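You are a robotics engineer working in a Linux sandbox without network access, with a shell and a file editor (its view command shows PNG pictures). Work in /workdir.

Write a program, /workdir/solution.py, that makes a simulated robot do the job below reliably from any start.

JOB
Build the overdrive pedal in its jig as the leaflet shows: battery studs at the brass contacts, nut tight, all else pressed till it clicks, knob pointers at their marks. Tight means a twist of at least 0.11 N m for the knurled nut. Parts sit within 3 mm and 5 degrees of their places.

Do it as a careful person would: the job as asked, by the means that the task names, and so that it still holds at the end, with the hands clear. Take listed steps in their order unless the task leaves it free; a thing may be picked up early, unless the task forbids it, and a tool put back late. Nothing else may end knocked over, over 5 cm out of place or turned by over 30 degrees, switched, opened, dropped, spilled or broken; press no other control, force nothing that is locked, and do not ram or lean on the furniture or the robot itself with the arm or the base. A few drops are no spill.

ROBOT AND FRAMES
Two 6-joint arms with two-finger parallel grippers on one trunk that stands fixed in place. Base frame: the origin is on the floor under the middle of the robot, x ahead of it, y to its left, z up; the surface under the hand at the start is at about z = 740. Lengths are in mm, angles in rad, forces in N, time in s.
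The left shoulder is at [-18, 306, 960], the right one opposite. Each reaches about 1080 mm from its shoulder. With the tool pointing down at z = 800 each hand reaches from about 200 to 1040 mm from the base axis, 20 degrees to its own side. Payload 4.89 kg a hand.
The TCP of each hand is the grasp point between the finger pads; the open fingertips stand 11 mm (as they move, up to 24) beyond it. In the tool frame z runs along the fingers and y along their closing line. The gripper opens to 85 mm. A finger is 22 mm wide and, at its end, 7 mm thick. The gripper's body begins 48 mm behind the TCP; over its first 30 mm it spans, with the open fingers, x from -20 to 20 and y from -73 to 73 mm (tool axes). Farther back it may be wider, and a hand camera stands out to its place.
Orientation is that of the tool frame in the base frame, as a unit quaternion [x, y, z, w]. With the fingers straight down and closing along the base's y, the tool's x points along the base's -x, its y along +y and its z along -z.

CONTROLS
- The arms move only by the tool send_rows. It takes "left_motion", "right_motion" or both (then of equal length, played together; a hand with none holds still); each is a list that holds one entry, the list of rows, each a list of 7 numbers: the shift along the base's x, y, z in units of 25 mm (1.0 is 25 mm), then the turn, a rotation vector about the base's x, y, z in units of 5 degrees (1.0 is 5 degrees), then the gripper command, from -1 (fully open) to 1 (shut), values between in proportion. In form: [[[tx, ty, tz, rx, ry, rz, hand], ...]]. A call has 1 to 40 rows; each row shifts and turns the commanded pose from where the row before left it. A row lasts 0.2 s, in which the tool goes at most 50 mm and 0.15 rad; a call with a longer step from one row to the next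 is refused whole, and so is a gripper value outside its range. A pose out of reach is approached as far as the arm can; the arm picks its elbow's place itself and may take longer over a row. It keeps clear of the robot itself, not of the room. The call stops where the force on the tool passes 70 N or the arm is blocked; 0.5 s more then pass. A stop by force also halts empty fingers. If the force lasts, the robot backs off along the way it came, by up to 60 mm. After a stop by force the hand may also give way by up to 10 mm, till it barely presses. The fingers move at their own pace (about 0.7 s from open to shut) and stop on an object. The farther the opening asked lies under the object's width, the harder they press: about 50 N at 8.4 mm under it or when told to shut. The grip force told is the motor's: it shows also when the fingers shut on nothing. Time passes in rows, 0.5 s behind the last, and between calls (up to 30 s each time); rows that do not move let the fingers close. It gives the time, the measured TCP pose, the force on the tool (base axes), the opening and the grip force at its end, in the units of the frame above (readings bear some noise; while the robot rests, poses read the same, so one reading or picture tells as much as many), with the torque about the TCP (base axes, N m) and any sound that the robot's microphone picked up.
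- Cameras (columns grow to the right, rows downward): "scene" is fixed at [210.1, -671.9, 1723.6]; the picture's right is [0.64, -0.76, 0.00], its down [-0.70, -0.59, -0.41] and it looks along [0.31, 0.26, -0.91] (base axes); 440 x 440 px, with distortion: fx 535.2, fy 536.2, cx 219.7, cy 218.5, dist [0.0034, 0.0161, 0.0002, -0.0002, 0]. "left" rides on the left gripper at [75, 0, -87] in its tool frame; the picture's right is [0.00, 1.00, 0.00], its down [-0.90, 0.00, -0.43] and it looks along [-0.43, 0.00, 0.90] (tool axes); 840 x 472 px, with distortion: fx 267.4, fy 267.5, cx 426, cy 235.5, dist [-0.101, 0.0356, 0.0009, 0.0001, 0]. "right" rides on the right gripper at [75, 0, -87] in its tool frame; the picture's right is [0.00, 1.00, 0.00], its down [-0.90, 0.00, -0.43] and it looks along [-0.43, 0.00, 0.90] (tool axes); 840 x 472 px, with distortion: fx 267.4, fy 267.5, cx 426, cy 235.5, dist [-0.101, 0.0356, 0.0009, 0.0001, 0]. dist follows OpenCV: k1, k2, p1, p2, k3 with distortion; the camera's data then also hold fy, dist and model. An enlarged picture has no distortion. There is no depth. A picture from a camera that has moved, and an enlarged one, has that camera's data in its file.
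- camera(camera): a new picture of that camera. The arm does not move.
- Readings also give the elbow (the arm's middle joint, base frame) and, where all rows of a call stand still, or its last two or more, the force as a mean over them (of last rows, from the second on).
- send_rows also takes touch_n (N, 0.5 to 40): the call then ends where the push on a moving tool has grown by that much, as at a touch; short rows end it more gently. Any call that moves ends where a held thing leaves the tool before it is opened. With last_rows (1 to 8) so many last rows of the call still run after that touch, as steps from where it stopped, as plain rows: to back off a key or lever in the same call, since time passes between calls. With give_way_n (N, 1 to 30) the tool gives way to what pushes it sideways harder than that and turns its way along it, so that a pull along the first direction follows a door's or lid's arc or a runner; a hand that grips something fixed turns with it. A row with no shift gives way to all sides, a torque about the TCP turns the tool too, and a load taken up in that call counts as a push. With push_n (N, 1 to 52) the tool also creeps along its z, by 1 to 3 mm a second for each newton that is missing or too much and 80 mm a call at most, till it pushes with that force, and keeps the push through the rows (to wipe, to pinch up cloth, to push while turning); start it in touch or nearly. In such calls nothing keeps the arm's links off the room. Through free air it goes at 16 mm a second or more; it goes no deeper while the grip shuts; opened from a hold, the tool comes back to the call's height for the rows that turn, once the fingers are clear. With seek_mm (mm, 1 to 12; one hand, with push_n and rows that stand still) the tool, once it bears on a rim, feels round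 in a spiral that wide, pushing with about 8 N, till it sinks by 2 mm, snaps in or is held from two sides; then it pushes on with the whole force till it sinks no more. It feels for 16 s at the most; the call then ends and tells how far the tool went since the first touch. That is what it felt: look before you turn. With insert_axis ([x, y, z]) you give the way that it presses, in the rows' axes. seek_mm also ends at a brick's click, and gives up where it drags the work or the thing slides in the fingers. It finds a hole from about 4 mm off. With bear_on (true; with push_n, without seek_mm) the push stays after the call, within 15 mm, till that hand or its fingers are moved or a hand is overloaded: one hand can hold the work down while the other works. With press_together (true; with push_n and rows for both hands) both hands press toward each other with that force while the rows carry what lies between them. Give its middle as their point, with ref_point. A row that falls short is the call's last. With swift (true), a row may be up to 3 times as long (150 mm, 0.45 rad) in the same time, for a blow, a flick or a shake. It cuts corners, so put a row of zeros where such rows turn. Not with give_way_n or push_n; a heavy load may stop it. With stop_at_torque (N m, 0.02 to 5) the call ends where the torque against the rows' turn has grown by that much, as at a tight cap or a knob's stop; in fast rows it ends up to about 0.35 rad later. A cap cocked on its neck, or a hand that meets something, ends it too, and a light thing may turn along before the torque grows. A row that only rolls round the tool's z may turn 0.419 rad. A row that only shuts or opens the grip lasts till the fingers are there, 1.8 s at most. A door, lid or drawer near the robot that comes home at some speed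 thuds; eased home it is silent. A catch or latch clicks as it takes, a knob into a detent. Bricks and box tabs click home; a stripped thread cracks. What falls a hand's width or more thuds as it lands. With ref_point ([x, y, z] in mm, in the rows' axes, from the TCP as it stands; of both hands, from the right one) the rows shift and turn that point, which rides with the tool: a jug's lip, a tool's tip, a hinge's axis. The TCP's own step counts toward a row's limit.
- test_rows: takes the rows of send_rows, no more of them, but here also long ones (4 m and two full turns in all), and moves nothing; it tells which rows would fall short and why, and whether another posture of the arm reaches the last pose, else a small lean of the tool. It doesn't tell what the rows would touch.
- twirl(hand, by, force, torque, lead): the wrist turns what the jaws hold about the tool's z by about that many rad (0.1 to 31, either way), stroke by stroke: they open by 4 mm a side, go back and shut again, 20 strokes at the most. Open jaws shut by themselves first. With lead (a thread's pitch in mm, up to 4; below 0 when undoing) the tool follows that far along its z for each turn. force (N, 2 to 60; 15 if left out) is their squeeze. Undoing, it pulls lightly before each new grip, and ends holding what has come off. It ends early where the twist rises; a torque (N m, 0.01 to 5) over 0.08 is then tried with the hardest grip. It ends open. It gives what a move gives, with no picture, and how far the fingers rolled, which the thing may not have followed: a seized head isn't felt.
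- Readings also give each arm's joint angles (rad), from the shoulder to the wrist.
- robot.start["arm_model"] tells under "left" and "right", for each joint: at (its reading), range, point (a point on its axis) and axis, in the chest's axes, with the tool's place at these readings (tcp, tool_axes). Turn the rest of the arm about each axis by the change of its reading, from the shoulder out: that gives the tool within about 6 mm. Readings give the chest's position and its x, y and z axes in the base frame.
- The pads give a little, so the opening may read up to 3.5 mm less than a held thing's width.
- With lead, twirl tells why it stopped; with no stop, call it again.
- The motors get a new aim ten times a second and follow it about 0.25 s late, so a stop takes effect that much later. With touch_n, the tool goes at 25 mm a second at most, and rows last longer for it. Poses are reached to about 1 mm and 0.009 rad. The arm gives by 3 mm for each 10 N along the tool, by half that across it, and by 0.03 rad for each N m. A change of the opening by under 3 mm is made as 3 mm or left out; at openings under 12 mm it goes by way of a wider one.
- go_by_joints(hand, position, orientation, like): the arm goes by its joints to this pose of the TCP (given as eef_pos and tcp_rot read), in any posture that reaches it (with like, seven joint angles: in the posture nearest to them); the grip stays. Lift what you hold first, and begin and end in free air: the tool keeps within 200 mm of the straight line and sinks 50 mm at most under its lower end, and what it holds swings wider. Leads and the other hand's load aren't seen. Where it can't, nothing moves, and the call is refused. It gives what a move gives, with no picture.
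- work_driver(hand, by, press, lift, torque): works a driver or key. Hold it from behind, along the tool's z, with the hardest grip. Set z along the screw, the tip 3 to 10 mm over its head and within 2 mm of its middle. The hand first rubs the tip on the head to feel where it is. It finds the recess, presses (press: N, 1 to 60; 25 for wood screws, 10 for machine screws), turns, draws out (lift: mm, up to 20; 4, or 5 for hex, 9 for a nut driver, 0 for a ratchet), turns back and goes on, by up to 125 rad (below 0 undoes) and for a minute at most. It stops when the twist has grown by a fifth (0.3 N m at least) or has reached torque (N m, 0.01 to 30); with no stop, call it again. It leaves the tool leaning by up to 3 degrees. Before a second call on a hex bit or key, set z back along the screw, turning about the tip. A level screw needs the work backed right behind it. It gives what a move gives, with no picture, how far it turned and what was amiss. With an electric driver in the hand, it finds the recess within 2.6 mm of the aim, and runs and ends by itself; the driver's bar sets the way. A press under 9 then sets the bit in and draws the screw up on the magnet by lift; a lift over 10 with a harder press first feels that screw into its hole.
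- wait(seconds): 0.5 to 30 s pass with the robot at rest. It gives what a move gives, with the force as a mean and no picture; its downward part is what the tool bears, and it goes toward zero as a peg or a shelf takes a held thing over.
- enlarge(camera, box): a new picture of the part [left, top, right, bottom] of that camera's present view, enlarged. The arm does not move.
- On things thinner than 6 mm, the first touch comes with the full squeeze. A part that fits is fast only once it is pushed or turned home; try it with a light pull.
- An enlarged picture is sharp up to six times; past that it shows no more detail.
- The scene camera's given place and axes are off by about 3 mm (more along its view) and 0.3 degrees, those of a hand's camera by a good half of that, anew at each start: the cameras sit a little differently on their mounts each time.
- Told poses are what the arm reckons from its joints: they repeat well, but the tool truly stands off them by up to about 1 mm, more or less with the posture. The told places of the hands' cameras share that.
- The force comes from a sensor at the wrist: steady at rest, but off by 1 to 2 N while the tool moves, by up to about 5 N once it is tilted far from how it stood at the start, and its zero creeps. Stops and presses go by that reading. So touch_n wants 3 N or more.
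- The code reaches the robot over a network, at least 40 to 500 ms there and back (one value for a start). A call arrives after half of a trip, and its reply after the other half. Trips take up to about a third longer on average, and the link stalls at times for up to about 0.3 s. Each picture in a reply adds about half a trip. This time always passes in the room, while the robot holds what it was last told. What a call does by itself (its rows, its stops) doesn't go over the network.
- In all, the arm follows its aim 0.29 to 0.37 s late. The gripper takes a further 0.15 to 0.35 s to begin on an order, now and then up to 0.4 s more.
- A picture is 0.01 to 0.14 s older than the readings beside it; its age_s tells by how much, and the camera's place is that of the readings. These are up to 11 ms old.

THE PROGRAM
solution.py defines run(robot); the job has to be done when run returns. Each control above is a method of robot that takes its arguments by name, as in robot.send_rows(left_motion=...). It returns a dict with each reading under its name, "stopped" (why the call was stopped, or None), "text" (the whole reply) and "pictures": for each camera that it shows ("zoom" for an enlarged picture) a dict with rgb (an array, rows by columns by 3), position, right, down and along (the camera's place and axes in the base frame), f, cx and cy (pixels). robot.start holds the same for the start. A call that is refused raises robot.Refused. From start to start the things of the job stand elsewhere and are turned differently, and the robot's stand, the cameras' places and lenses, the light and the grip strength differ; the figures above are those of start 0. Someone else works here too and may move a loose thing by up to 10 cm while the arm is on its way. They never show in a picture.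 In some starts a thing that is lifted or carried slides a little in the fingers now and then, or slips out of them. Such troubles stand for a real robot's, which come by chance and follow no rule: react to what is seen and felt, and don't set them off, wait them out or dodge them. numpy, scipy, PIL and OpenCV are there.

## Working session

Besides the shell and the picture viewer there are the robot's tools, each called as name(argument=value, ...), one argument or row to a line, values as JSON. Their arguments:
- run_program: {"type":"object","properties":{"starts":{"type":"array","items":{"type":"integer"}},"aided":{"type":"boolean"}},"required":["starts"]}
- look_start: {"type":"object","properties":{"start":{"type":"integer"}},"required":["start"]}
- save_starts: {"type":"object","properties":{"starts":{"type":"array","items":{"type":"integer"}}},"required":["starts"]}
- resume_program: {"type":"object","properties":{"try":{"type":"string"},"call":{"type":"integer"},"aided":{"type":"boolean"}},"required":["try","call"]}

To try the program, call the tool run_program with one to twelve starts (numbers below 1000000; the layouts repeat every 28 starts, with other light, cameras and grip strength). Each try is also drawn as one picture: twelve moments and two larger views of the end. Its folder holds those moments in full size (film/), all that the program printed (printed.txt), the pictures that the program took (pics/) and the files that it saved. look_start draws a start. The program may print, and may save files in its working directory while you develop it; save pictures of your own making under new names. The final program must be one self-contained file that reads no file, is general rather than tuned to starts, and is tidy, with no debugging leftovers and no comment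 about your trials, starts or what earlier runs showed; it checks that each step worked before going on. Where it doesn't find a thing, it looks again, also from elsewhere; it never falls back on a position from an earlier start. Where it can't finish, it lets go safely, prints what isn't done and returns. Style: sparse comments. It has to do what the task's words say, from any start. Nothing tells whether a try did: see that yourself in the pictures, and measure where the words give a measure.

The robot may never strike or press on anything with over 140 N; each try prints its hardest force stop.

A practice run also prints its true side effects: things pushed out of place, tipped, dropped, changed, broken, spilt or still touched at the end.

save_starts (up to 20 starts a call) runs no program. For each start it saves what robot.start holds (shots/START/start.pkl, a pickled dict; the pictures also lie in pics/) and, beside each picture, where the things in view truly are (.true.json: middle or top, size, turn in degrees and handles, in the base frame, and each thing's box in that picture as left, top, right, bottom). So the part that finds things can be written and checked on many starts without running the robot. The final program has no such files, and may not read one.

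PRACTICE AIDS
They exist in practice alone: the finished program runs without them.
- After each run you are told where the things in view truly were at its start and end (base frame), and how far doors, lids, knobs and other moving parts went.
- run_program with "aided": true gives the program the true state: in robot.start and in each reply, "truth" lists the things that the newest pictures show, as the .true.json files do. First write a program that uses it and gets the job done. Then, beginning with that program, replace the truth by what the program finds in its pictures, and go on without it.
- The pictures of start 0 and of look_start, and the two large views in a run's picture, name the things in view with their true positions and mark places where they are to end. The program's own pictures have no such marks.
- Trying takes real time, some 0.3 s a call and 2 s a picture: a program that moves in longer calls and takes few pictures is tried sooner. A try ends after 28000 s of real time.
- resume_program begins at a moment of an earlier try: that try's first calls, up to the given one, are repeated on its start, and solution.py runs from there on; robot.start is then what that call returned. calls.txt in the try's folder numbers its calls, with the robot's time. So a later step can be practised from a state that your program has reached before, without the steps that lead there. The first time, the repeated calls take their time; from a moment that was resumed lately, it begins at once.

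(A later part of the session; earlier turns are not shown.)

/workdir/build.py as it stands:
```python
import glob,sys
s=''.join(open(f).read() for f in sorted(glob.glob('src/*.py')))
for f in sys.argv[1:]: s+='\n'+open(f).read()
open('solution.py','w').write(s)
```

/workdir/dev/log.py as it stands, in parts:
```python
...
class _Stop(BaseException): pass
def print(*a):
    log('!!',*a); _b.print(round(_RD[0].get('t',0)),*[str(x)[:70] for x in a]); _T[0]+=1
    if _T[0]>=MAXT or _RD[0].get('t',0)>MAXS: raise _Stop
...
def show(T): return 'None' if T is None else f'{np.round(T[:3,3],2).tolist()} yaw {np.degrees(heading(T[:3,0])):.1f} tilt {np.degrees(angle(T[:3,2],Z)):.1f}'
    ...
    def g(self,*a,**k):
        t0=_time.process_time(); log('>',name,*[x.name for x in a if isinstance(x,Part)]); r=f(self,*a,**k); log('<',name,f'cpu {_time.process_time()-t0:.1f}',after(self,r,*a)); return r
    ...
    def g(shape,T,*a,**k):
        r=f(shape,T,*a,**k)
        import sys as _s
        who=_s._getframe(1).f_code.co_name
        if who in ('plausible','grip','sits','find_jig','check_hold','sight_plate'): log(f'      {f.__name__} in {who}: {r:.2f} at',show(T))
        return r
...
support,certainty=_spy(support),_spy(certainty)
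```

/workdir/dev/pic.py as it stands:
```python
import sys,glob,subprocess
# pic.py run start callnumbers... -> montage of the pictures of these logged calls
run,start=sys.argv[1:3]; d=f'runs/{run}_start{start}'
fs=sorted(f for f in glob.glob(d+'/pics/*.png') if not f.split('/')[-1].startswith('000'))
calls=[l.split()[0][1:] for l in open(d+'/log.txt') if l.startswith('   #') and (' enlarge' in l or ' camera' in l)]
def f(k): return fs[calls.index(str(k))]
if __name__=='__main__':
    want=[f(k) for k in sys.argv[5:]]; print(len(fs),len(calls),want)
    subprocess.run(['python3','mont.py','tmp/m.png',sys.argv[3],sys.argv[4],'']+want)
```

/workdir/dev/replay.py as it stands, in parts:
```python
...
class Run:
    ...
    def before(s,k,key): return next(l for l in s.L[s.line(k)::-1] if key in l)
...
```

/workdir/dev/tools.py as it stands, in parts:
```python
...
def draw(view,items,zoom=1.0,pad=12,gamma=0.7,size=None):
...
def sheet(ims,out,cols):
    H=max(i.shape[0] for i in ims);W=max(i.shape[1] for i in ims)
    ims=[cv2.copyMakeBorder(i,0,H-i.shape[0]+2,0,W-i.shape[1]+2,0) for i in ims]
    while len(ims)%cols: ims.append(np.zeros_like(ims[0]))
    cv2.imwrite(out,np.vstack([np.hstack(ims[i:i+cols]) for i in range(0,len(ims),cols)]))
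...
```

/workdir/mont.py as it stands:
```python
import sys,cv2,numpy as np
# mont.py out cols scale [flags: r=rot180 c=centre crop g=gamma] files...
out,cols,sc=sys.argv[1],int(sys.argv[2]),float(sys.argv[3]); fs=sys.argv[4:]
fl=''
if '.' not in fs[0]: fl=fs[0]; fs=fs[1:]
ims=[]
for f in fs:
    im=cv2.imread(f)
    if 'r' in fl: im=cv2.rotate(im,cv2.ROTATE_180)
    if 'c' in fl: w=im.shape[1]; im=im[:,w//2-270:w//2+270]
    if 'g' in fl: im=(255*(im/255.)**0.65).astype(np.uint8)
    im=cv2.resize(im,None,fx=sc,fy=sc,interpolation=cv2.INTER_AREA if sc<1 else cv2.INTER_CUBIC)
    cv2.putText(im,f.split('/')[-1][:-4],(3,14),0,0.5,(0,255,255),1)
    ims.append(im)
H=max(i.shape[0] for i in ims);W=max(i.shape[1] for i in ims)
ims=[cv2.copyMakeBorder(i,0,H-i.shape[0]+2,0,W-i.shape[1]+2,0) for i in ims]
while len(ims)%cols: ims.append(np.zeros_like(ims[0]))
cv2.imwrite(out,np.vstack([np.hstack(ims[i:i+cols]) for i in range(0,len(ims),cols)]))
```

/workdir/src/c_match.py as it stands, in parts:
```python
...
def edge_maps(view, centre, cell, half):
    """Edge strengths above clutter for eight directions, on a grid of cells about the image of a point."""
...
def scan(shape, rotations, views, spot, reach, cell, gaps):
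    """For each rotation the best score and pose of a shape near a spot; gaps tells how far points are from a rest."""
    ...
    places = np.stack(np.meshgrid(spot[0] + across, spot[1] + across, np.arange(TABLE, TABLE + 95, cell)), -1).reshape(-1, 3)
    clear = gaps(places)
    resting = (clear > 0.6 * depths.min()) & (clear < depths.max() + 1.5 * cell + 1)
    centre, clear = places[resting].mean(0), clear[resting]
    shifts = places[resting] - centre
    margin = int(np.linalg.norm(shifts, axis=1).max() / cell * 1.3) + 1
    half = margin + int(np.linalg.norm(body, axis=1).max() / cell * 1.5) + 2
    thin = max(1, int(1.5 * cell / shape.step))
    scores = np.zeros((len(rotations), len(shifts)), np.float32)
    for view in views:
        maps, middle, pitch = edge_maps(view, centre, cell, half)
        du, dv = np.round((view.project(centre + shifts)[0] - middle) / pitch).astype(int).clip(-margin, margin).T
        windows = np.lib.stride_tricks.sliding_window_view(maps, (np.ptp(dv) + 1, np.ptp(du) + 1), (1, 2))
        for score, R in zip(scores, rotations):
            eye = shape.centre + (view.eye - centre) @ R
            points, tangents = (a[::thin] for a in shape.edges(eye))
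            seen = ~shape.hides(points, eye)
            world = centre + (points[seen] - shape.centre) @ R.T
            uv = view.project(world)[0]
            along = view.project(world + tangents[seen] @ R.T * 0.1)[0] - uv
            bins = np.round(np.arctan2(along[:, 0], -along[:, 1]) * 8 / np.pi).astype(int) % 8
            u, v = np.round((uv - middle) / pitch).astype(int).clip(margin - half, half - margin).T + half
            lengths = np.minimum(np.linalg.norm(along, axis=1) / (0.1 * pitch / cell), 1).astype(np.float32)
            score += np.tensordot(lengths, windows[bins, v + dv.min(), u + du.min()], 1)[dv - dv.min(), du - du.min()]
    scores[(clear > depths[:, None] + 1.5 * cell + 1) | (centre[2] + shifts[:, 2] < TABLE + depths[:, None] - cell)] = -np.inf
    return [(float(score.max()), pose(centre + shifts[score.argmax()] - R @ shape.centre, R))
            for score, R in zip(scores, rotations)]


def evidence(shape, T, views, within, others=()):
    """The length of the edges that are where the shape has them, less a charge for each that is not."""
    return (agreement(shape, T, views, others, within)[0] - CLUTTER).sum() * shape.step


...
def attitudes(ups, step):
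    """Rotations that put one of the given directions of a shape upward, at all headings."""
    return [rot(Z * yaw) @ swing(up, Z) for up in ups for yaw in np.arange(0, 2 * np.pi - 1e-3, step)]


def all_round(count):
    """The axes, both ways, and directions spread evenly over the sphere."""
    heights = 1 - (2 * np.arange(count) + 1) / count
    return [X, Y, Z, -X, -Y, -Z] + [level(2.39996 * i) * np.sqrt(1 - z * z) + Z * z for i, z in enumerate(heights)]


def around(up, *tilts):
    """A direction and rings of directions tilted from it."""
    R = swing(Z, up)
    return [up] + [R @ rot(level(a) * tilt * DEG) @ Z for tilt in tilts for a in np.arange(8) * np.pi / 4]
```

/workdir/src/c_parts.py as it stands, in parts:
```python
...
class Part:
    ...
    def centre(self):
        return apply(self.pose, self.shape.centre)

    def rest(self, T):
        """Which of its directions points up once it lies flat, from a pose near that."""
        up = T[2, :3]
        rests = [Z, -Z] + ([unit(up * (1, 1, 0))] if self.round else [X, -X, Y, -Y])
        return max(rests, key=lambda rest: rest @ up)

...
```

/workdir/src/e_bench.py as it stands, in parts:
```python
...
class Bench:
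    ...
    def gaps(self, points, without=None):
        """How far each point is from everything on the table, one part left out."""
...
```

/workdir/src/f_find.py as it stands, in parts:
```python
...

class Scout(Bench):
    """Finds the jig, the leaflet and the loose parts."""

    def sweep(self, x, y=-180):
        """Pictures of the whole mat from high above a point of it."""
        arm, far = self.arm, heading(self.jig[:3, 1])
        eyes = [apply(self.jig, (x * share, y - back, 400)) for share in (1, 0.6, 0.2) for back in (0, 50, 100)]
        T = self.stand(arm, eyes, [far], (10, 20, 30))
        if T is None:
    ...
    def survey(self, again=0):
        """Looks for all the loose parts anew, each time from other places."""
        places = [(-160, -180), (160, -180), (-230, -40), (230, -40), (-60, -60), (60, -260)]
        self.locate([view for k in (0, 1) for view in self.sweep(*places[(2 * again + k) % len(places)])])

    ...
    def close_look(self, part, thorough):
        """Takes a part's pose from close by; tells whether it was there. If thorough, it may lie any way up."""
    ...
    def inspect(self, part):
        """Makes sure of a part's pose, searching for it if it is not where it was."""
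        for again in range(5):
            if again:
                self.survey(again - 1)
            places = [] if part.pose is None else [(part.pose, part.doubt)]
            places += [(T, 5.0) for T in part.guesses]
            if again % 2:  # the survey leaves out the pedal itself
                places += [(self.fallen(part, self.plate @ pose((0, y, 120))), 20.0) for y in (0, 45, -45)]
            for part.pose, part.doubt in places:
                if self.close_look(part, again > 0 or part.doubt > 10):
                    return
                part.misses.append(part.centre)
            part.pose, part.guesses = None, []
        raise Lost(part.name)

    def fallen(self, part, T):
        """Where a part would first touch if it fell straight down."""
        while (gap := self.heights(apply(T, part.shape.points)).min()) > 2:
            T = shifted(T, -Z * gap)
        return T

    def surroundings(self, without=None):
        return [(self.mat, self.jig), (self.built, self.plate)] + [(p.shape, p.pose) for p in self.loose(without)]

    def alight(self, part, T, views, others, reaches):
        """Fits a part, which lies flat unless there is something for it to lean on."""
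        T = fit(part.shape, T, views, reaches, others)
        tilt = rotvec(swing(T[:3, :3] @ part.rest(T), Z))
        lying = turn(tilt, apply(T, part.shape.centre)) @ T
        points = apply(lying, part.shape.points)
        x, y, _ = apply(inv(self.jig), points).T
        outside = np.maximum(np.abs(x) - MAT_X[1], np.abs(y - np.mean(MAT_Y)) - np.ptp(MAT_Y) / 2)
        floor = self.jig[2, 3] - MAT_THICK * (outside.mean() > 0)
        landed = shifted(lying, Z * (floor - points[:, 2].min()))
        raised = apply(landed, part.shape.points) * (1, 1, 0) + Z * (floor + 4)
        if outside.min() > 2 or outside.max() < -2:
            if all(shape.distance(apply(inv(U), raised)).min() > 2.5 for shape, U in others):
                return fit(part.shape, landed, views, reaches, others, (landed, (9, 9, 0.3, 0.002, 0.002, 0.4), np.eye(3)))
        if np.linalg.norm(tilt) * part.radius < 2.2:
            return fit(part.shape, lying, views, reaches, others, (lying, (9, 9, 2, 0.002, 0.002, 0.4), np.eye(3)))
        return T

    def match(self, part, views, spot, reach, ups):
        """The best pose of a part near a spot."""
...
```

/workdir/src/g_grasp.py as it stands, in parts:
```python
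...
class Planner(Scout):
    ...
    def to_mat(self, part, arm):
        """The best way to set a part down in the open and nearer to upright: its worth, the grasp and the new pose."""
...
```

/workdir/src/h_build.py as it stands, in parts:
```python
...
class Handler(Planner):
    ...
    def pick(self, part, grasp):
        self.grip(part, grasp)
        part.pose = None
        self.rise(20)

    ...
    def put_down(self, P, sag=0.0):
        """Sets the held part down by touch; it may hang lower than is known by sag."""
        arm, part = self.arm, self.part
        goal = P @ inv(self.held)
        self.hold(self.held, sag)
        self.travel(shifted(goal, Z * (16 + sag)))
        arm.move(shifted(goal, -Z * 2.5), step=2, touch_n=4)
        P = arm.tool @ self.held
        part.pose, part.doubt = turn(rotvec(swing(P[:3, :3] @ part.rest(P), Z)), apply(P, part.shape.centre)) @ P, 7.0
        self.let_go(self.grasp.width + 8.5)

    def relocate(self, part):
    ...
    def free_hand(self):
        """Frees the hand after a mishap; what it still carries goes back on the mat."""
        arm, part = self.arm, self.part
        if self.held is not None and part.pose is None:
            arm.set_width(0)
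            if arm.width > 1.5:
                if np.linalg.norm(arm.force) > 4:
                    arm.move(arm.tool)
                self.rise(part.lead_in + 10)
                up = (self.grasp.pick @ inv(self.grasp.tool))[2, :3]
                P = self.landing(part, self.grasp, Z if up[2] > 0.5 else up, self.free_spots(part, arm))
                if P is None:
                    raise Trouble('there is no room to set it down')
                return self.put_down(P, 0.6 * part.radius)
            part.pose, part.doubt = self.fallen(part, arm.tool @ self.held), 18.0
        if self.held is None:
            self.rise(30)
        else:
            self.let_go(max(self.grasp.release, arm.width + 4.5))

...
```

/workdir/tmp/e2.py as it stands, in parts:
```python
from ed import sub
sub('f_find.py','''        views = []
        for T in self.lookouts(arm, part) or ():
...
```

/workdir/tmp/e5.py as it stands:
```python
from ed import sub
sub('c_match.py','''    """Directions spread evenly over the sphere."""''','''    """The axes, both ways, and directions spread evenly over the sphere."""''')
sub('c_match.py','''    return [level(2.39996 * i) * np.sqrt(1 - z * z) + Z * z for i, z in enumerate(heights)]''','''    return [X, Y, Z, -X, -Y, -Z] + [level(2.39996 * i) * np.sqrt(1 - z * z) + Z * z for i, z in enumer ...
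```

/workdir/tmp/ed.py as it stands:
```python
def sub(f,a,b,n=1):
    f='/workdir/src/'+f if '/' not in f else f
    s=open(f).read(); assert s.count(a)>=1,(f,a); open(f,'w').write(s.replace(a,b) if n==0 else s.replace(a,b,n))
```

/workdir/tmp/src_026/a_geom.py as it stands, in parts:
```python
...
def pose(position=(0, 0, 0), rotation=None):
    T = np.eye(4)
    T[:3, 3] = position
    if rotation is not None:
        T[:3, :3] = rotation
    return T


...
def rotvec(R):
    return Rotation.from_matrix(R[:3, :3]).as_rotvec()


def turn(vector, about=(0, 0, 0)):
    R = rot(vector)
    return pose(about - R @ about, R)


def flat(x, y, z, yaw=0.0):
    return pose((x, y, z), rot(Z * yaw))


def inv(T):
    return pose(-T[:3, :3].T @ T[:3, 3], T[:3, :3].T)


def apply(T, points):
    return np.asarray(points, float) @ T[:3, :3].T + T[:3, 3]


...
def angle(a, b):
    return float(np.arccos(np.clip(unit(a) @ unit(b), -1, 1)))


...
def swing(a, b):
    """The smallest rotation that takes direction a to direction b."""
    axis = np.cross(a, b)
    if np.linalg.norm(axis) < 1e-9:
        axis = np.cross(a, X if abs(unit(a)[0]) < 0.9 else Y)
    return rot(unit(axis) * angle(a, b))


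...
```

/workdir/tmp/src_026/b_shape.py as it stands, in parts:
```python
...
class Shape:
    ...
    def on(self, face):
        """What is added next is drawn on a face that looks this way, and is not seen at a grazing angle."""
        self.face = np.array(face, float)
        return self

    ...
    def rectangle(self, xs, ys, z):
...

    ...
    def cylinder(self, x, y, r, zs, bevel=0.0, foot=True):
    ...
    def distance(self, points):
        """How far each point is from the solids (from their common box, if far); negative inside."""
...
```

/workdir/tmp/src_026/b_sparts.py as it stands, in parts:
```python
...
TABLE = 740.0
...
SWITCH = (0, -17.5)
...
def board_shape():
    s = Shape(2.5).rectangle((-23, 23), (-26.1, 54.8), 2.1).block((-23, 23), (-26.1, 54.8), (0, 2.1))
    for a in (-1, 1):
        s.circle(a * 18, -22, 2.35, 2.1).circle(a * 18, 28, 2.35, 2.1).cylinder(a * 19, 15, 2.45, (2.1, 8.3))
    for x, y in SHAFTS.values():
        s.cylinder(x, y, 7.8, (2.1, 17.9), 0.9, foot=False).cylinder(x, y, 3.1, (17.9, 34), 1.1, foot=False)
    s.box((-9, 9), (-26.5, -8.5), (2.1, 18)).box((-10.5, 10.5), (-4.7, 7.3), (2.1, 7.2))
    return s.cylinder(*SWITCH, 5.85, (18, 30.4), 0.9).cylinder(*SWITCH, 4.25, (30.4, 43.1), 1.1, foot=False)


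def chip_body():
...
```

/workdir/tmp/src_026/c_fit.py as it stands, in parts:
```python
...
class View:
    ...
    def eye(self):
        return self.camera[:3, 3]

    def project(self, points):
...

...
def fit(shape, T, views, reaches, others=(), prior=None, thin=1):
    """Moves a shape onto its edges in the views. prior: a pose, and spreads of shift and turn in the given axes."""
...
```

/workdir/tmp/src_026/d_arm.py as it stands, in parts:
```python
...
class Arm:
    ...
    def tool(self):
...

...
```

```bash
cd /workdir; grep -E "INJECTED|< close_look|certainty|!!|      board|< to_|< put" runs/027_start217/log.txt | cut -c1-200 | tail -24; echo; grep -B22 -A3 "grasp missed" runs/027_start209/log.txt | cut -c1-210; echo; grep -B14 -A3 "plate is not where" runs/027_start219/log.txt | cut -c1-210
```

```text
!! board: a move ended early: stopped in row 6 (right hand): the held thing left the tool; the commanded pose is now the measured one
      certainty in plausible: 0.43 at [565.96, -567.81, 759.7] yaw -42.3 tilt 22.1
      certainty in plausible: 0.43 at [565.96, -567.81, 759.7] yaw -42.3 tilt 22.1
< close_look cpu 1.8 True [581.7, -563.2, 780.7] yaw -42.3 tilt 22.1 TRUE [582.0, -563.0, 780.0] yaw -42.0 tilt 22
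< to_seat cpu 0.0 None
< to_seat cpu 0.0 None
< to_mat cpu 0.1 12.0 right w 18 open 28.5 tool [-7.55, -17.5, 33.51] yaw 180.0 tilt 168.0 pick lean 10 -> [526.97, -611.57, 749.32] yaw -42.4 tilt 0.0
< to_mat cpu 0.4 -inf None -> None
< put_down cpu 0.1 [536.4, -601.1, 787.1] yaw -42.3 tilt 0.0
      certainty in plausible: 0.12 at [532.68, -616.21, 748.81] yaw -43.8 tilt 0.0
< close_look cpu 1.8 False [536.4, -601.1, 787.1] yaw -42.3 tilt 0.0 TRUE [543.0, -605.0, 780.0] yaw -44.0 tilt 22
      board [542.7, -605.6, 771.5] yaw -44.8 tilt 0.0 TRUE [543.0, -605.0, 780.0] yaw -44.0 tilt 22
      certainty in plausible: 0.18 at [529.09, -611.54, 757.93] yaw -47.3 tilt 6.4
      certainty in plausible: 0.17 at [531.49, -612.82, 750.18] yaw -42.0 tilt 7.4
< close_look cpu 9.3 False [542.7, -605.6, 771.5] yaw -44.8 tilt 0.0 TRUE [543.0, -605.0, 780.0] yaw -44.0 tilt 22
      certainty in plausible: 0.06 at [643.09, -414.2, 746.99] yaw 104.6 tilt 11.9
      certainty in plausible: 0.12 at [606.08, -405.08, 808.21] yaw 89.6 tilt 158.9
< close_look cpu 10.7 False [630.2, -420.7, 789.3] yaw -89.9 tilt 0.0 TRUE [543.0, -605.0, 780.0] yaw -44.0 tilt 22
      certainty in plausible: 0.09 at [662.84, -405.03, 752.32] yaw 180.0 tilt 16.1
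      certainty in plausible: 0.04 at [708.3, -421.81, 784.12] yaw -127.9 tilt 109.9
< close_look cpu 10.3 False [675.2, -420.6, 789.3] yaw -89.9 tilt 0.0 TRUE [543.0, -605.0, 780.0] yaw -44.0 tilt 22
      certainty in plausible: 0.08 at [588.4, -415.01, 751.18] yaw -93.3 tilt 14.5
      certainty in plausible: 0.14 at [582.79, -425.39, 823.72] yaw -161.7 tilt 126.2
< close_look cpu 10.9 False [585.2, -420.8, 789.3] yaw -89.9 tilt 0.0 TRUE [543.0, -605.0, 780.0] yaw -44.0 tilt 22

   #136 t230.5 r send_rows 10  [780.7, -64.7, 838.3] lean 0 q6 -1.55 F [0.3, 0.5, 0.6] M -0.02 w 84.8 
   #137 t230.5 r enlarge  {'camera': 'right', 'box': [529, 150, 616, 237]}
   #138 t233.0 r send_rows 6  [587.3, -116.9, 838.2] lean 0 q6 -1.54 F [0.7, 0.4, 0.2] M -0.02 w 84.8 
   #139 t233.0 r enlarge  {'camera': 'right', 'box': [235, 149, 323, 236]}
      certainty in plausible: 0.57 at [688.87, -116.56, 759.79] yaw -80.0 tilt 180.0
      certainty in plausible: 0.57 at [688.87, -116.56, 759.79] yaw -80.0 tilt 180.0
< close_look cpu 1.2 True [688.9, -116.6, 755.3] yaw -80.0 tilt 180.0 TRUE [690.0, -116.0, 755.0] yaw -79.0 tilt 180
> to_seat chip
< to_seat cpu 0.0 None
> to_seat chip
< to_seat cpu 0.0 None
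> to_mat chip
< to_mat cpu 0.2 -10.7 right w 9 open 19.5 tool [-15.72, 0.0, -18.56] yaw 0.0 tilt 42.0 pick lean 42 -> [691.14, -121.2, 761.74] yaw -80.0 tilt 94.4
> to_mat chip
< to_mat cpu 0.7 -11.9 left w 9 open 19.5 tool [-14.23, 0.0, -19.35] yaw 0.0 tilt 36.0 pick lean 36 -> [686.93, -119.66, 761.74] yaw -140.0 tilt 94.4
> grip chip
   #140 t237.6 r send_rows 7  [686.5, -100.6, 836.3] lean 42 q6 -1.14 F [-0.3, -0.6, 1.2] M -0.05 w 19.2 
   #141 t238.9 r send_rows 2  [685.8, -100.8, 823.1] lean 42 q6 -1.14 F [-0.2, -0.6, 1.6] M -0.02 w 19.2 
   #142 t238.9 r enlarge  {'camera': 'right', 'box': [388, 249, 460, 321]}
      support in grip: 0.58 at [689.08, -116.65, 759.79] yaw -80.0 tilt 180.0
   #143 t242.0 r send_rows 9 {'touch_n': 7} [686.4, -101.4, 778.6] lean 42 q6 -1.15 F [-0.2, -0.7, 1.5] M -0.02 w 19.2 
   #144 t243.5 r send_rows 1  [686.3, -101.4, 778.5] lean 42 q6 -1.15 F [0.0, -1.0, 1.5] M -0.02 w 0.0 
!! chip: the grasp missed
> free_hand
   #145 t245.0 r send_rows 1  [686.3, -101.4, 778.5] lean 42 q6 -1.15 F [0.1, -1.0, 1.7] M -0.01 w 16.8 
   #146 t247.7 r send_rows 9 {'touch_n': 12} [686.2, -101.5, 823.5] lean 42 q6 -1.15 F [0.0, -0.4, 0.3] M -0.04 w 16.8 

   #394 t654.2 r send_rows 23 {'touch_n': 6} [518.3, -521.1, 805.2] lean 0 q6 -0.51 F [0.2, 0.4, 0.1] M 0.03 w 56.0 stopped in row 18 (right hand): TOUCH
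   #395 t656.4 r send_rows 4 {'push_n': 8} [518.1, -521.0, 799.3] lean 0 q6 -0.51 F [0.0, -0.5, -0.7] M 0.04 w 56.0 
   #396 t663.1 r send_rows 3 {'push_n': 10, 'seek_mm': 2.5} [515.4, -521.8, 791.9] lean 1 q6 -0.52 F [1.9, 0.8, 1.0] M 0.04 w 56.0 the right tool went since the first touch: [-2.3, -1.0, 0.3] | stopped in row 3
   #397 t664.7 r send_rows 2 {'touch_n': 6} [515.6, -521.5, 791.9] lean 1 q6 -0.52 F [0.3, 0.0, 0.7] M 0.02 w 56.0 stopped in row 2 (right hand): TOUCH
< lower cpu 0.3 [-0.08, -1.86, 1.96] yaw -0.0 tilt 0.5
   #398 t666.4 r send_rows 4 {'push_n': 10} [515.5, -521.6, 791.6] lean 1 q6 -0.52 F [0.8, 0.5, 10.3] M 0.01 w 56.0 
   #399 t668.1 r send_rows 4 {'push_n': 20} [516.1, -521.5, 790.6] lean 1 q6 -0.52 F [1.7, 2.7, 17.8] M 0.01 w 56.0 heard: snap
   #400 t670.0 r send_rows 4 {'push_n': 2} [516.1, -521.5, 790.7] lean 0 q6 -0.52 F [0.0, -0.2, 2.8] M 0.02 w 56.0 
   #401 t671.5 r send_rows 1  [516.1, -521.5, 789.7] lean 0 q6 -0.52 F [0.3, -0.6, 0.2] M 0.02 w 65.3 
   #402 t674.3 r send_rows 9 {'touch_n': 12} [515.5, -521.3, 834.5] lean 0 q6 -0.52 F [-0.5, -0.3, 0.0] M 0.02 w 65.3 
> sits cover
> sight_plate
   #403 t674.3 r enlarge  {'camera': 'right', 'box': [298, 122, 550, 375]}
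      support in sight_plate: 0.23 at [517.49, -521.56, 751.08] yaw -89.8 tilt 0.1
!! cover: the plate is not where it was
> free_hand
   #404 t676.9 r send_rows 6 {'touch_n': 12} [515.4, -521.3, 864.8] lean 0 q6 -0.52 F [0.1, -0.2, 0.1] M 0.02 w 65.3 
< free_hand cpu 0.0 
```

```bash
cd /workdir; grep -A70 "grasp missed" runs/027_start209/log.txt | grep -vE "enlarge|send_rows" | cut -c1-180; grep -B16 "< put_down" runs/027_start217/log.txt | tail -17 | cut -c1-200; grep -A22 "< put_down" runs/027_start217/log.txt | tail -22 | grep -E "enlarge" | head -3 | cut -c1-60; grep -A10 "< locate" runs/027_start217/log.txt | cut -c1-140 | tail -11; grep -A4 "> close_look" runs/027_start217/log.txt | grep enlarge | cut -c1-20 | tr '\n' ' '
```

```text
!! chip: the grasp missed
> free_hand
< free_hand cpu 0.0 
> refit_jig
> calibrate
< calibrate cpu 0.7 [768.57, -39.05, 750.99] yaw -44.9 tilt 0.0 mount [ 0.95  1.03 -1.16]
< refit_jig cpu 1.3 [768.0, -38.85, 750.87] yaw -44.9 tilt 0.1
> close_look chip
      certainty in plausible: 0.13 at [677.57, -128.53, 750.99] yaw -135.4 tilt 0.0
< close_look cpu 1.1 False [688.9, -116.6, 755.3] yaw -80.0 tilt 180.0 TRUE [638.0, -50.0, 755.0] yaw -75.0 tilt 180
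> locate
< locate cpu 12.6 leaflet [968.28, 145.03, 739.35] yaw -35.4 tilt 0.1
      chip [637.6, -50.1, 755.6] yaw 104.4 tilt 0.0 TRUE [638.0, -50.0, 755.0] yaw -75.0 tilt 180
      battery [558.1, 27.8, 759.5] yaw -13.5 tilt 0.0 TRUE [559.0, 28.0, 759.0] yaw -13.0 tilt 0
      cover [774.0, -163.5, 765.6] yaw 155.2 tilt 0.1 TRUE [774.0, -163.0, 765.0] yaw 155.0 tilt 0
      nut [862.7, -272.8, 755.7] yaw 54.6 tilt 0.0 TRUE [863.0, -273.0, 755.0] yaw -175.0 tilt 0
      cap [1028.0, -218.8, 757.1] yaw 118.3 tilt 0.0 TRUE [1028.0, -219.0, 757.0] yaw 68.0 tilt 0
      red knob [865.9, -85.1, 759.1] yaw 66.7 tilt 0.0 TRUE [866.0, -86.0, 759.0] yaw 66.0 tilt 0
      blue knob [991.3, -122.5, 759.3] yaw 136.4 tilt 0.0 TRUE [991.0, -123.0, 759.0] yaw 137.0 tilt 0
      yellow knob [924.6, -253.1, 759.1] yaw 55.3 tilt 0.0 TRUE [924.0, -254.0, 759.0] yaw 52.0 tilt 0
> close_look chip
      certainty in plausible: 0.58 at [637.34, -50.55, 759.69] yaw 103.7 tilt 180.0
      certainty in plausible: 0.58 at [637.34, -50.55, 759.69] yaw 103.7 tilt 180.0
< close_look cpu 1.1 True [637.3, -50.6, 755.2] yaw 103.7 tilt 180.0 TRUE [638.0, -50.0, 755.0] yaw -75.0 tilt 180
> to_seat chip
< to_seat cpu 0.0 None
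> to_seat chip
< to_seat cpu 0.0 None
> to_mat chip
< to_mat cpu 0.5 -9.9 right w 9 open 19.5 tool [12.75, 0.0, -19.43] yaw 180.0 tilt 36.0 pick lean 36 -> [691.42, -121.1, 762.35] yaw 103.7 tilt 98.9
> to_mat chip
< to_mat cpu 0.5 -10.7 left w 9 open 19.5 tool [14.26, 0.0, -18.81] yaw 180.0 tilt 42.0 pick lean 42 -> [687.15, -119.85, 762.35] yaw 43.7 tilt 98.9
> grip chip
< to_mat cpu 0.4 -inf None -> None
> grip board
   #103 t183.6 r send_rows 11  [558.0, -584.4, 837.8] lean 10 q6 0.14 F [0.6, 0.0, 0.6] M 0.01 w 28.5 
   #104 t183.6 r enlarge  {'camera': 'right', 'box': [382, 167, 574, 358]}
      support in grip: 0.56 at [565.84, -567.78, 759.7] yaw -42.2 tilt 22.1
   #105 t186.7 r send_rows 9 {'touch_n': 7} [558.3, -584.6, 793.6] lean 10 q6 0.15 F [-0.3, -0.1, 0.6] M 0.01 w 28.5 
   #106 t188.1 r send_rows 1  [558.3, -584.5, 793.6] lean 10 q6 0.15 F [-0.2, -0.4, 0.9] M 0.01 w 17.1 
< grip cpu 0.1 [-0.25, 17.48, 34.49] yaw 179.8 tilt 168.0
   #107 t189.8 r send_rows 4 {'touch_n': 12} [557.9, -584.4, 813.8] lean 10 q6 0.15 F [0.1, 0.3, -0.3] M -0.01 w 17.1 
> put_down
   #108 t191.3 r send_rows 3  [558.3, -584.6, 861.9] lean 10 q6 0.15 F [0.0, -0.2, -0.4] M -0.00 w 17.1 
   #109 t193.0 r send_rows 4  [509.4, -619.9, 852.6] lean 12 q6 0.05 F [0.9, 0.8, -0.5] M 0.01 w 17.1 
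   #110 t194.5 r send_rows 3  [509.5, -619.9, 800.1] lean 12 q6 0.05 F [0.5, -0.7, 3.4] M -0.06 w 17.1 
   #111 t195.9 r send_rows 10 {'touch_n': 4} [509.5, -619.6, 797.9] lean 12 q6 0.05 F [0.4, 0.1, -0.8] M 0.00 w 17.1 stopped in row 3 (right hand): TOUCH
   #112 t197.4 r send_rows 1  [509.6, -619.6, 798.2] lean 12 q6 0.05 F [0.9, -0.1, 0.3] M -0.00 w 26.7 
   #113 t200.0 r send_rows 9 {'touch_n': 12} [509.3, -619.6, 843.5] lean 12 q6 0.05 F [0.3, 0.7, -0.1] M 0.01 w 26.7 
< put_down cpu 0.1 [536.4, -601.1, 787.1] yaw -42.3 tilt 0.0
   #115 t205.8 r enlarge  {'camera': 'right', 'box': [456, 8
   #117 t208.2 r enlarge  {'camera': 'right', 'box': [210, 8
   #119 t212.8 r enlarge  {'camera': 'right', 'box': [412, 5
< locate cpu 16.1 leaflet [899.3, -342.2, 739.48] yaw -94.5 tilt 0.1
      board [542.7, -605.6, 771.5] yaw -44.8 tilt 0.0 TRUE [543.0, -605.0, 780.0] yaw -44.0 tilt 22
      chip [531.0, -414.5, 755.4] yaw 62.8 tilt 0.0 TRUE [530.0, -414.0, 755.0] yaw -117.0 tilt 0
      battery [595.0, -131.1, 758.8] yaw -16.1 tilt 0.0 TRUE [595.0, -132.0, 759.0] yaw -16.0 tilt 0
      cover [694.8, -535.7, 763.5] yaw 43.1 tilt 0.1 TRUE [694.0, -536.0, 765.0] yaw 43.0 tilt 0
      nut [544.1, -513.2, 755.6] yaw -82.5 tilt 0.0 TRUE [544.0, -513.0, 755.0] yaw -83.0 tilt 0
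      cap [586.7, -731.4, 757.3] yaw -31.5 tilt 0.0 TRUE [586.0, -731.0, 757.0] yaw 63.0 tilt 0
      red knob [531.0, -568.5, 759.4] yaw 126.6 tilt 0.0 TRUE [530.0, -569.0, 759.0] yaw 128.0 tilt 0
      blue knob [689.4, -653.7, 758.9] yaw -28.3 tilt 0.0 TRUE [688.0, -654.0, 759.0] yaw -36.0 tilt 0
      yellow knob [561.2, -684.3, 759.3] yaw -55.7 tilt 0.0 TRUE [560.0, -684.0, 759.0] yaw -60.0 tilt 0
> close_look board
   #25 t43.9 r enlar    #27 t46.3 r enlar    #54 t91.2 r enlar    #56 t93.6 r enlar    #72 t132.7 r enla    #74 t135.2 r enla    #100 t175.4 r enl    #102 t177.9 r enl    #115 t205.8 r enl    #117 t208.2 r enl    #133 t238.9 r enl    #135 t241.4 r enl    #137 t252.9 r enl    #139 t255.4 r enl    #141 t268.5 r enl    #143 t270.9 r enl    #145 t283.5 r enl    #147 t286.0 r enl 
```

```bash
cd /workdir; python3 dev/pic.py 027 217 3 0.6 100 102 104 115 117 133; grep -A10 "< locate" runs/027_start217/log.txt | cut -c1-140 | head -10 | grep knob;  grep -B5 -A3 "#142 \|#143 \|#144 " runs/027_start209/log.txt | grep -i true | head
```

```text
92 92 ['runs/027_start217/pics/120_zoom.png', 'runs/027_start217/pics/123_zoom.png', 'runs/027_start217/pics/125_zoom.png', 'runs/027_start217/pics/138_zoom.png', 'runs/027_start217/pics/140_zoom.png', 'runs/027_start217/pics/158_zoom.png']
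      red knob [584.0, -533.2, 759.4] yaw -166.1 tilt 0.0 TRUE [584.0, -533.0, 759.0] yaw -164.0 tilt 0
      blue knob [688.5, -653.7, 759.4] yaw -31.2 tilt 0.0 TRUE [688.0, -654.0, 759.0] yaw -36.0 tilt 0
      yellow knob [560.5, -684.2, 759.6] yaw -56.6 tilt 0.0 TRUE [560.0, -684.0, 759.0] yaw -60.0 tilt 0
```

View /workdir/tmp/m.png

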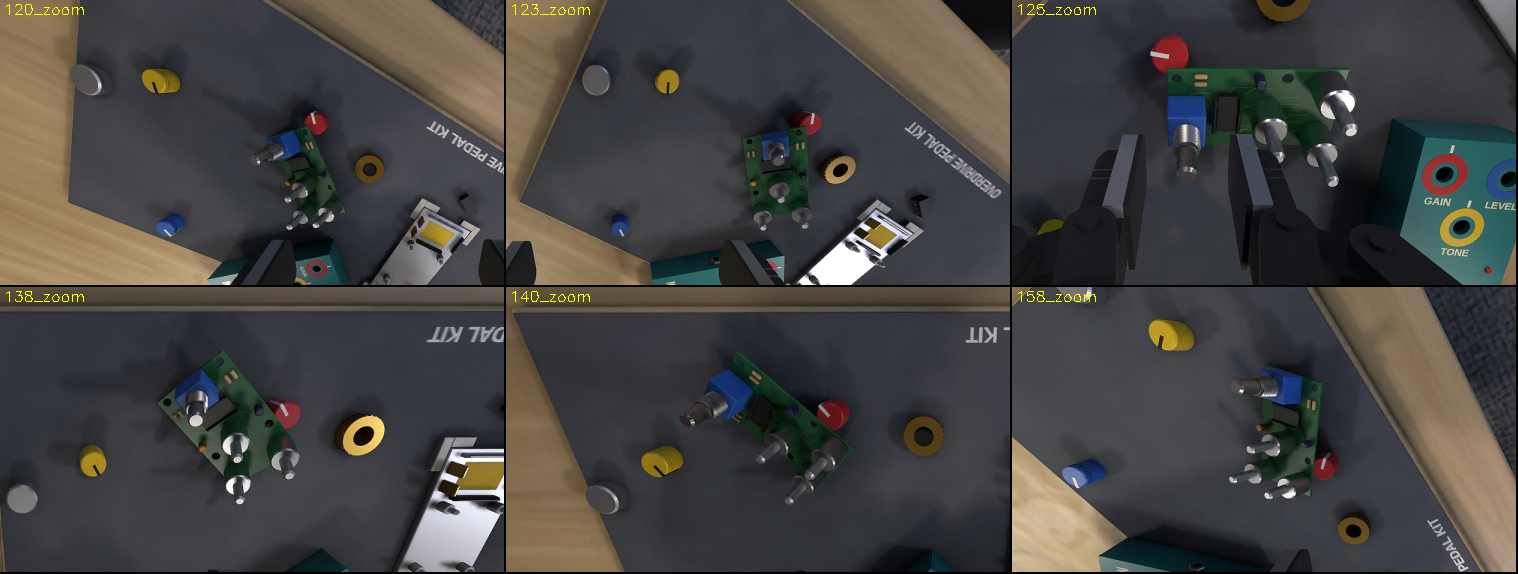

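```bash
cd /workdir; export OMP_NUM_THREADS=1; cat > tmp/e6.py <<'EOF'
from ed import sub
sub('c_match.py','''    scores = np.zeros((len(rotations), len(shifts)), np.float32)
    for view in views:
        maps, middle, pitch = edge_maps(view, centre, cell, half)
        du, dv = np.round((view.project(centre + shifts)[0] - middle) / pitch).astype(int).clip(-margin, margin).T
        windows = np.lib.stride_tricks.sliding_window_view(maps, (np.ptp(dv) + 1, np.ptp(du) + 1), (1, 2))
        for score, R in zip(scores, rotations):
''','''    layers, found = [], []
    for view in views:
        maps, middle, pitch = edge_maps(view, centre, cell, half)
        du, dv = np.round((view.project(centre + shifts)[0] - middle) / pitch).astype(int).clip(-margin, margin).T
        windows = np.lib.stride_tricks.sliding_window_view(maps, (np.ptp(dv) + 1, np.ptp(du) + 1), (1, 2))
        layers.append((view, middle, pitch, du, dv, windows))
    for R, depth in zip(rotations, depths):
        score = np.where((clear > depth + 1.5 * cell + 1) | (centre[2] + shifts[:, 2] < TABLE + depth - cell), -np.inf, 0)
        for view, middle, pitch, du, dv, windows in layers:
''')
sub('c_match.py','''    scores[(clear > depths[:, None] + 1.5 * cell + 1) | (centre[2] + shifts[:, 2] < TABLE + depths[:, None] - cell)] = -np.inf
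    return [(float(score.max()), pose(centre + shifts[score.argmax()] - R @ shape.centre, R))
            for score, R in zip(scores, rotations)]
''','''        found.append((score.max(), pose(centre + shifts[score.argmax()] - R @ shape.centre, R)))
    return found
''')
EOF
cd tmp && python3 e6.py && cd .. && python3 build.py; cat > tmp/t54.py <<'EOF'
from dev.replay import *
R=Run('027',217); B=R.B; B.plate=B.jig=R.P(R.before(133,'< calibrate')); B.leaflet=R.P(R.before(133,'< locate'))
p=B.parts[0]; k=B.parts[6]; k.pose=flat(531,-568.5,751); 
for calls,c in (((115,117),(536.4,-601.1,787.1)),((133,135),(542.7,-605.6,771.5))):
    views=[R.view(c) for c in calls]; c=np.array(c)
    for ups in (p.ups,around(Z,12,24),all_round(70)):
        found=sorted(scan(p.body,attitudes(ups,p.yaw_step),views,c,25,p.cell,B.heights),key=lambda f:-f[0])
        print(calls,len(ups))
        for s,T in found[:3]:
            U=fit(p.body,T,views,(6,4.2,1.2)); print('  %.1f'%s,show(T),'->',show(U),'%.2f'%certainty(p.shape,U,views),'ev %.0f'%evidence(p.shape,U,views,.5))
        T=B.match(p,views,c,25,ups); print('  match',show(T),'%.2f'%certainty(p.shape,T,views))
EOF
./py tmp/t54.py
```

```text
(115, 117) 9
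  19.8 [ 531.29 -616.97  744.89] yaw -22.65 tilt 12.00 -> [ 530.96 -618.14  747.64] yaw -21.56 tilt 11.95 0.11 ev -184
  13.4 [ 528.65 -616.3   746.97] yaw -22.02 tilt 12.00 -> [ 530.08 -618.12  748.09] yaw -20.57 tilt 15.06 0.12 ev -151
  10.4 [ 531.5  -613.29  742.81] yaw -23.29 tilt 12.00 -> [ 531.28 -614.09  742.94] yaw -20.69 tilt 10.02 0.12 ev -156
  match [ 530.92 -618.67  747.08] yaw -19.46 tilt 12.99 0.12
(115, 117) 17
  22.0 [ 528.02 -609.15  755.35] yaw -43.10 tilt 24.00 -> [ 526.1  -610.29  759.46] yaw -43.60 tilt 22.66 0.39 ev 648
  11.7 [ 531.29 -616.97  747.89] yaw -22.65 tilt 12.00 -> [ 530.39 -617.74  749.39] yaw -21.86 tilt 9.20 0.12 ev -170
  5.0 [ 525.62 -609.9   761.97] yaw -53.95 tilt 12.00 -> [ 526.31 -610.08  759.02] yaw -52.20 tilt 11.35 0.17 ev -39
  match [ 530.57 -617.49  748.9 ] yaw -22.70 tilt 9.02 0.12
(115, 117) 76
  27.1 [ 525.71 -609.56  757.51] yaw -44.54 tilt 29.37 -> [ 526.09 -610.31  759.51] yaw -43.60 tilt 22.66 0.39 ev 647
  17.5 [ 527.46 -616.62  744.72] yaw -22.65 tilt 9.70 -> [ 528.84 -616.65  747.44] yaw -22.55 tilt 10.37 0.10 ev -191
  16.4 [ 500.29 -604.06  804.6 ] yaw 85.79 tilt 180.00 -> [ 501.23 -604.82  807.21] yaw 88.74 tilt 179.77 0.12 ev -13
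  match [ 528.88 -605.14  807.  ] yaw -92.24 tilt 180.00 0.08
(133, 135) 9
  104.3 [ 528.6  -610.72  756.89] yaw -43.10 tilt 12.00 -> [ 526.77 -610.62  759.64] yaw -43.23 tilt 21.61 0.45 ev 673
  91.7 [ 528.87 -612.02  754.81] yaw -42.47 tilt 12.00 -> [ 526.77 -610.63  759.61] yaw -43.22 tilt 21.50 0.45 ev 668
  78.2 [ 527.55 -614.08  758.97] yaw -43.73 tilt 12.00 -> [ 526.77 -610.65  759.65] yaw -43.25 tilt 21.47 0.45 ev 670
  match [ 530.36 -612.06  758.07] yaw -51.32 tilt 5.75 0.14
(133, 135) 17
  127.3 [ 525.32 -610.65  758.35] yaw -43.10 tilt 24.00 -> [ 526.77 -610.63  759.64] yaw -43.22 tilt 21.65 0.45 ev 672
  100.8 [ 531.87 -609.02  751.81] yaw -42.47 tilt 12.00 -> [ 526.78 -610.61  759.54] yaw -43.17 tilt 21.36 0.44 ev 659
  99.5 [ 528.6  -613.72  756.89] yaw -43.10 tilt 12.00 -> [ 526.77 -610.62  759.64] yaw -43.23 tilt 21.64 0.45 ev 673
  match [ 546.06 -589.76  758.84] yaw 136.79 tilt 19.64 0.12
(133, 135) 76
  7.9 [ 526.01 -611.06  763.51] yaw -44.54 tilt 29.37 -> [ 526.77 -610.63  759.68] yaw -43.23 tilt 21.70 0.45 ev 672
  4.9 [ 531.5 -607.   751.6] yaw -41.85 tilt 16.83 -> [ 526.75 -610.63  759.61] yaw -43.21 tilt 21.55 0.45 ev 666
  2.8 [ 554.93 -628.09  802.85] yaw -101.79 tilt 158.21 -> [ 554.8  -626.97  797.12] yaw -101.74 tilt 158.38 0.15 ev -14
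  match [ 535.01 -612.27  794.1 ] yaw 74.59 tilt 180.00 0.05
```

```bash
cd /workdir; export OMP_NUM_THREADS=1; cat > tmp/e7.py <<'EOF'
from ed import sub
sub('b_sparts.py','''    return s.cylinder(*SWITCH, 5.85, (18, 30.4), 0.9).cylinder(*SWITCH, 4.25, (30.4, 43.1), 1.1, foot=False)
''','''    s.cylinder(*SWITCH, 5.85, (18, 30.4), 0.9).cylinder(*SWITCH, 4.25, (30.4, 43.1), 1.1, foot=False)
    return s.on(-Z).rectangle((-23, 23), (-26.1, 54.8), 0)
''')
sub('f_find.py','''        """Fits a part, which lies flat unless there is something for it to lean on."""''',
'''        """Fits a part, which lies flat unless there is something for it to lean on or it is clearly seen to lean."""''')
sub('f_find.py','''        if outside.min() > 2 or outside.max() < -2:
            if all(shape.distance(apply(inv(U), raised)).min() > 2.5 for shape, U in others):
                return fit(part.shape, landed, views, reaches, others, (landed, (9, 9, 0.3, 0.002, 0.002, 0.4), np.eye(3)))
        if np.linalg.norm(tilt) * part.radius < 2.2:
            return fit(part.shape, lying, views, reaches, others, (lying, (9, 9, 2, 0.002, 0.002, 0.4), np.eye(3)))
        return T
''','''        free = all(shape.distance(apply(inv(U), raised)).min() > 2.5 for shape, U in others)
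        if free and (outside.min() > 2 or outside.max() < -2):
            lying, play = landed, 0.3
        elif np.linalg.norm(tilt) * part.radius < 2.2:
            play = 2
        else:
            return T
        lying = fit(part.shape, lying, views, reaches, others, (lying, (9, 9, play, 0.002, 0.002, 0.4), np.eye(3)))
        supports = [support(part.shape, U, views, others) for U in (T, lying)]
        return T if supports[0] > max(1.6 * supports[1], 0.35) else lying
''')
sub('f_find.py','''        for again in range(5):
            if again:
                self.survey(again - 1)
            places = [] if part.pose is None else [(part.pose, part.doubt)]
            places += [(T, 5.0) for T in part.guesses]
''','''        dropped = [(part.pose, part.doubt)] if part.doubt > 10 else []
        for again in range(len(dropped), 5):  # what falls may push other parts aside
            if again:
                self.survey(again - 1)
            places = [] if part.pose is None else [(part.pose, part.doubt)]
            places += dropped * (again == 1) + [(T, 5.0) for T in part.guesses]
''')
sub('f_find.py','self.close_look(part, again > 0 or part.doubt > 10)','self.close_look(part, again > 0)')
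sub('f_find.py','''            part.pose, part.guesses = None, []
        raise Lost''','''            part.pose, part.doubt, part.guesses = None, 0.0, []
        raise Lost''')
sub('f_find.py','all_round(70)','all_round(150)')
sub('h_build.py','''        P = arm.tool @ self.held
        part.pose, part.doubt = turn(rotvec(swing(P[:3, :3] @ part.rest(P), Z)), apply(P, part.shape.centre)) @ P, 7.0
''','''        P = arm.tool @ self.held
        part.pose = turn(rotvec(swing(P[:3, :3] @ part.rest(P), Z)), apply(P, part.shape.centre)) @ P
        part.doubt = 7.0 if arm.tool[2, 3] < goal[2, 3] + 6 else FALL
''')
sub('h_build.py','''self.fallen(part, arm.tool @ self.held), 18.0''','''self.fallen(part, arm.tool @ self.held), FALL''')
sub('f_find.py','''if part.doubt > 10 else []''','''if part.doubt >= FALL else []''')
sub('f_find.py','''pose((0, y, 120))), 20.0)''','''pose((0, y, 120))), FALL)''')
sub('f_find.py','''class Scout(Bench):''','''FALL = 20.0  # how far from where it was let go a part is first looked for


class Scout(Bench):''')
EOF
cd tmp && python3 e7.py && cd .. && python3 build.py; ./py tmp/t54.py | grep -E "^\(|match"; cat > tmp/t55.py <<'EOF'
from dev.replay import *
import resource
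R=Run('027',199)
for calls in ((77,79),(107,109),(125,127)):
    B=R.at(calls[-1]); p=B.parts[0]; views=[R.view(c) for c in calls]
    for n in (70,150):
        t0=time.process_time(); T=B.match(p,views,p.centre,5+3+2+0.35*p.radius,all_round(n))
        print(calls,n,np.round(p.centre),np.round(apply(T,p.shape.centre)),show(T),'%.2f'%certainty(p.shape,T,views,B.surroundings(p)),'%.1f'%B.gaps(apply(T,p.shape.points),p).min(),'cpu %.0f'%(time.process_time()-t0),np.round(T[2,:3],2))
    if calls[0]==77:
        sheet([draw(v,[(p.shape,T)],size=600,pad=25) for v in views],'tmp/m.png',2); keep=T
p.pose,p.doubt=keep,0
for arm in B.arms:
    t0=time.process_time(); s,g,P=B.to_mat(p,arm); print(arm.side,s,None if g is None else (show(g.tool),np.degrees(angle(g.pick[:3,2],-Z)),show(P)),time.process_time()-t0)
print(resource.getrusage(0).ru_maxrss/1000)
EOF
./py tmp/t55.py
```

```text
(115, 117) 9
  match [ 526.06 -610.31  759.48] yaw -43.63 tilt 22.62 0.39
(115, 117) 17
  match [ 526.06 -610.32  759.52] yaw -43.62 tilt 22.65 0.39
(115, 117) 76
  match [ 526.06 -610.32  759.51] yaw -43.62 tilt 22.65 0.39
(133, 135) 9
  match [ 526.79 -610.63  759.7 ] yaw -43.27 tilt 21.71 0.45
(133, 135) 17
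  match [ 526.79 -610.63  759.7 ] yaw -43.27 tilt 21.71 0.45
(133, 135) 76
  match [ 526.8  -610.63  759.7 ] yaw -43.27 tilt 21.70 0.45
(77, 79) 70 [ 527. -359.  768.] [ 546. -378.  791.] [ 522.52 -382.89  800.17] yaw 97.38 tilt 141.97 0.17 3.0 cpu 7 [ 0.2   0.58 -0.79]
(77, 79) 150 [ 527. -359.  768.] [ 519. -348.  768.] [ 509.69 -370.63  775.7 ] yaw 119.67 tilt 115.75 0.40 -0.0 cpu 13 [ 0.89  0.12 -0.43]
(107, 109) 70 [ 523. -368.  760.] [ 524. -398.  769.] [ 503.92 -401.7   784.46] yaw 105.25 tilt 159.46 0.07 -3.0 cpu 7 [-0.09  0.34 -0.94]
(107, 109) 150 [ 523. -368.  760.] [ 540. -384.  801.] [ 547.79 -379.59  825.11] yaw 74.33 tilt 129.85 0.19 6.6 cpu 13 [-0.28 -0.72 -0.64]
(125, 127) 70 [ 526. -365.  766.] [ 541. -376.  778.] [ 516.4  -373.27  785.54] yaw 83.58 tilt 141.17 0.12 -4.5 cpu 7 [-0.04  0.63 -0.78]
(125, 127) 150 [ 526. -365.  766.] [ 544. -372.  768.] [ 523.1  -372.79  783.17] yaw 89.67 tilt 160.11 0.09 -4.3 cpu 13 [ 0.08  0.33 -0.94]
right -inf None 0.15755326100000389
left -inf None 0.11980895599999997
144.748
```

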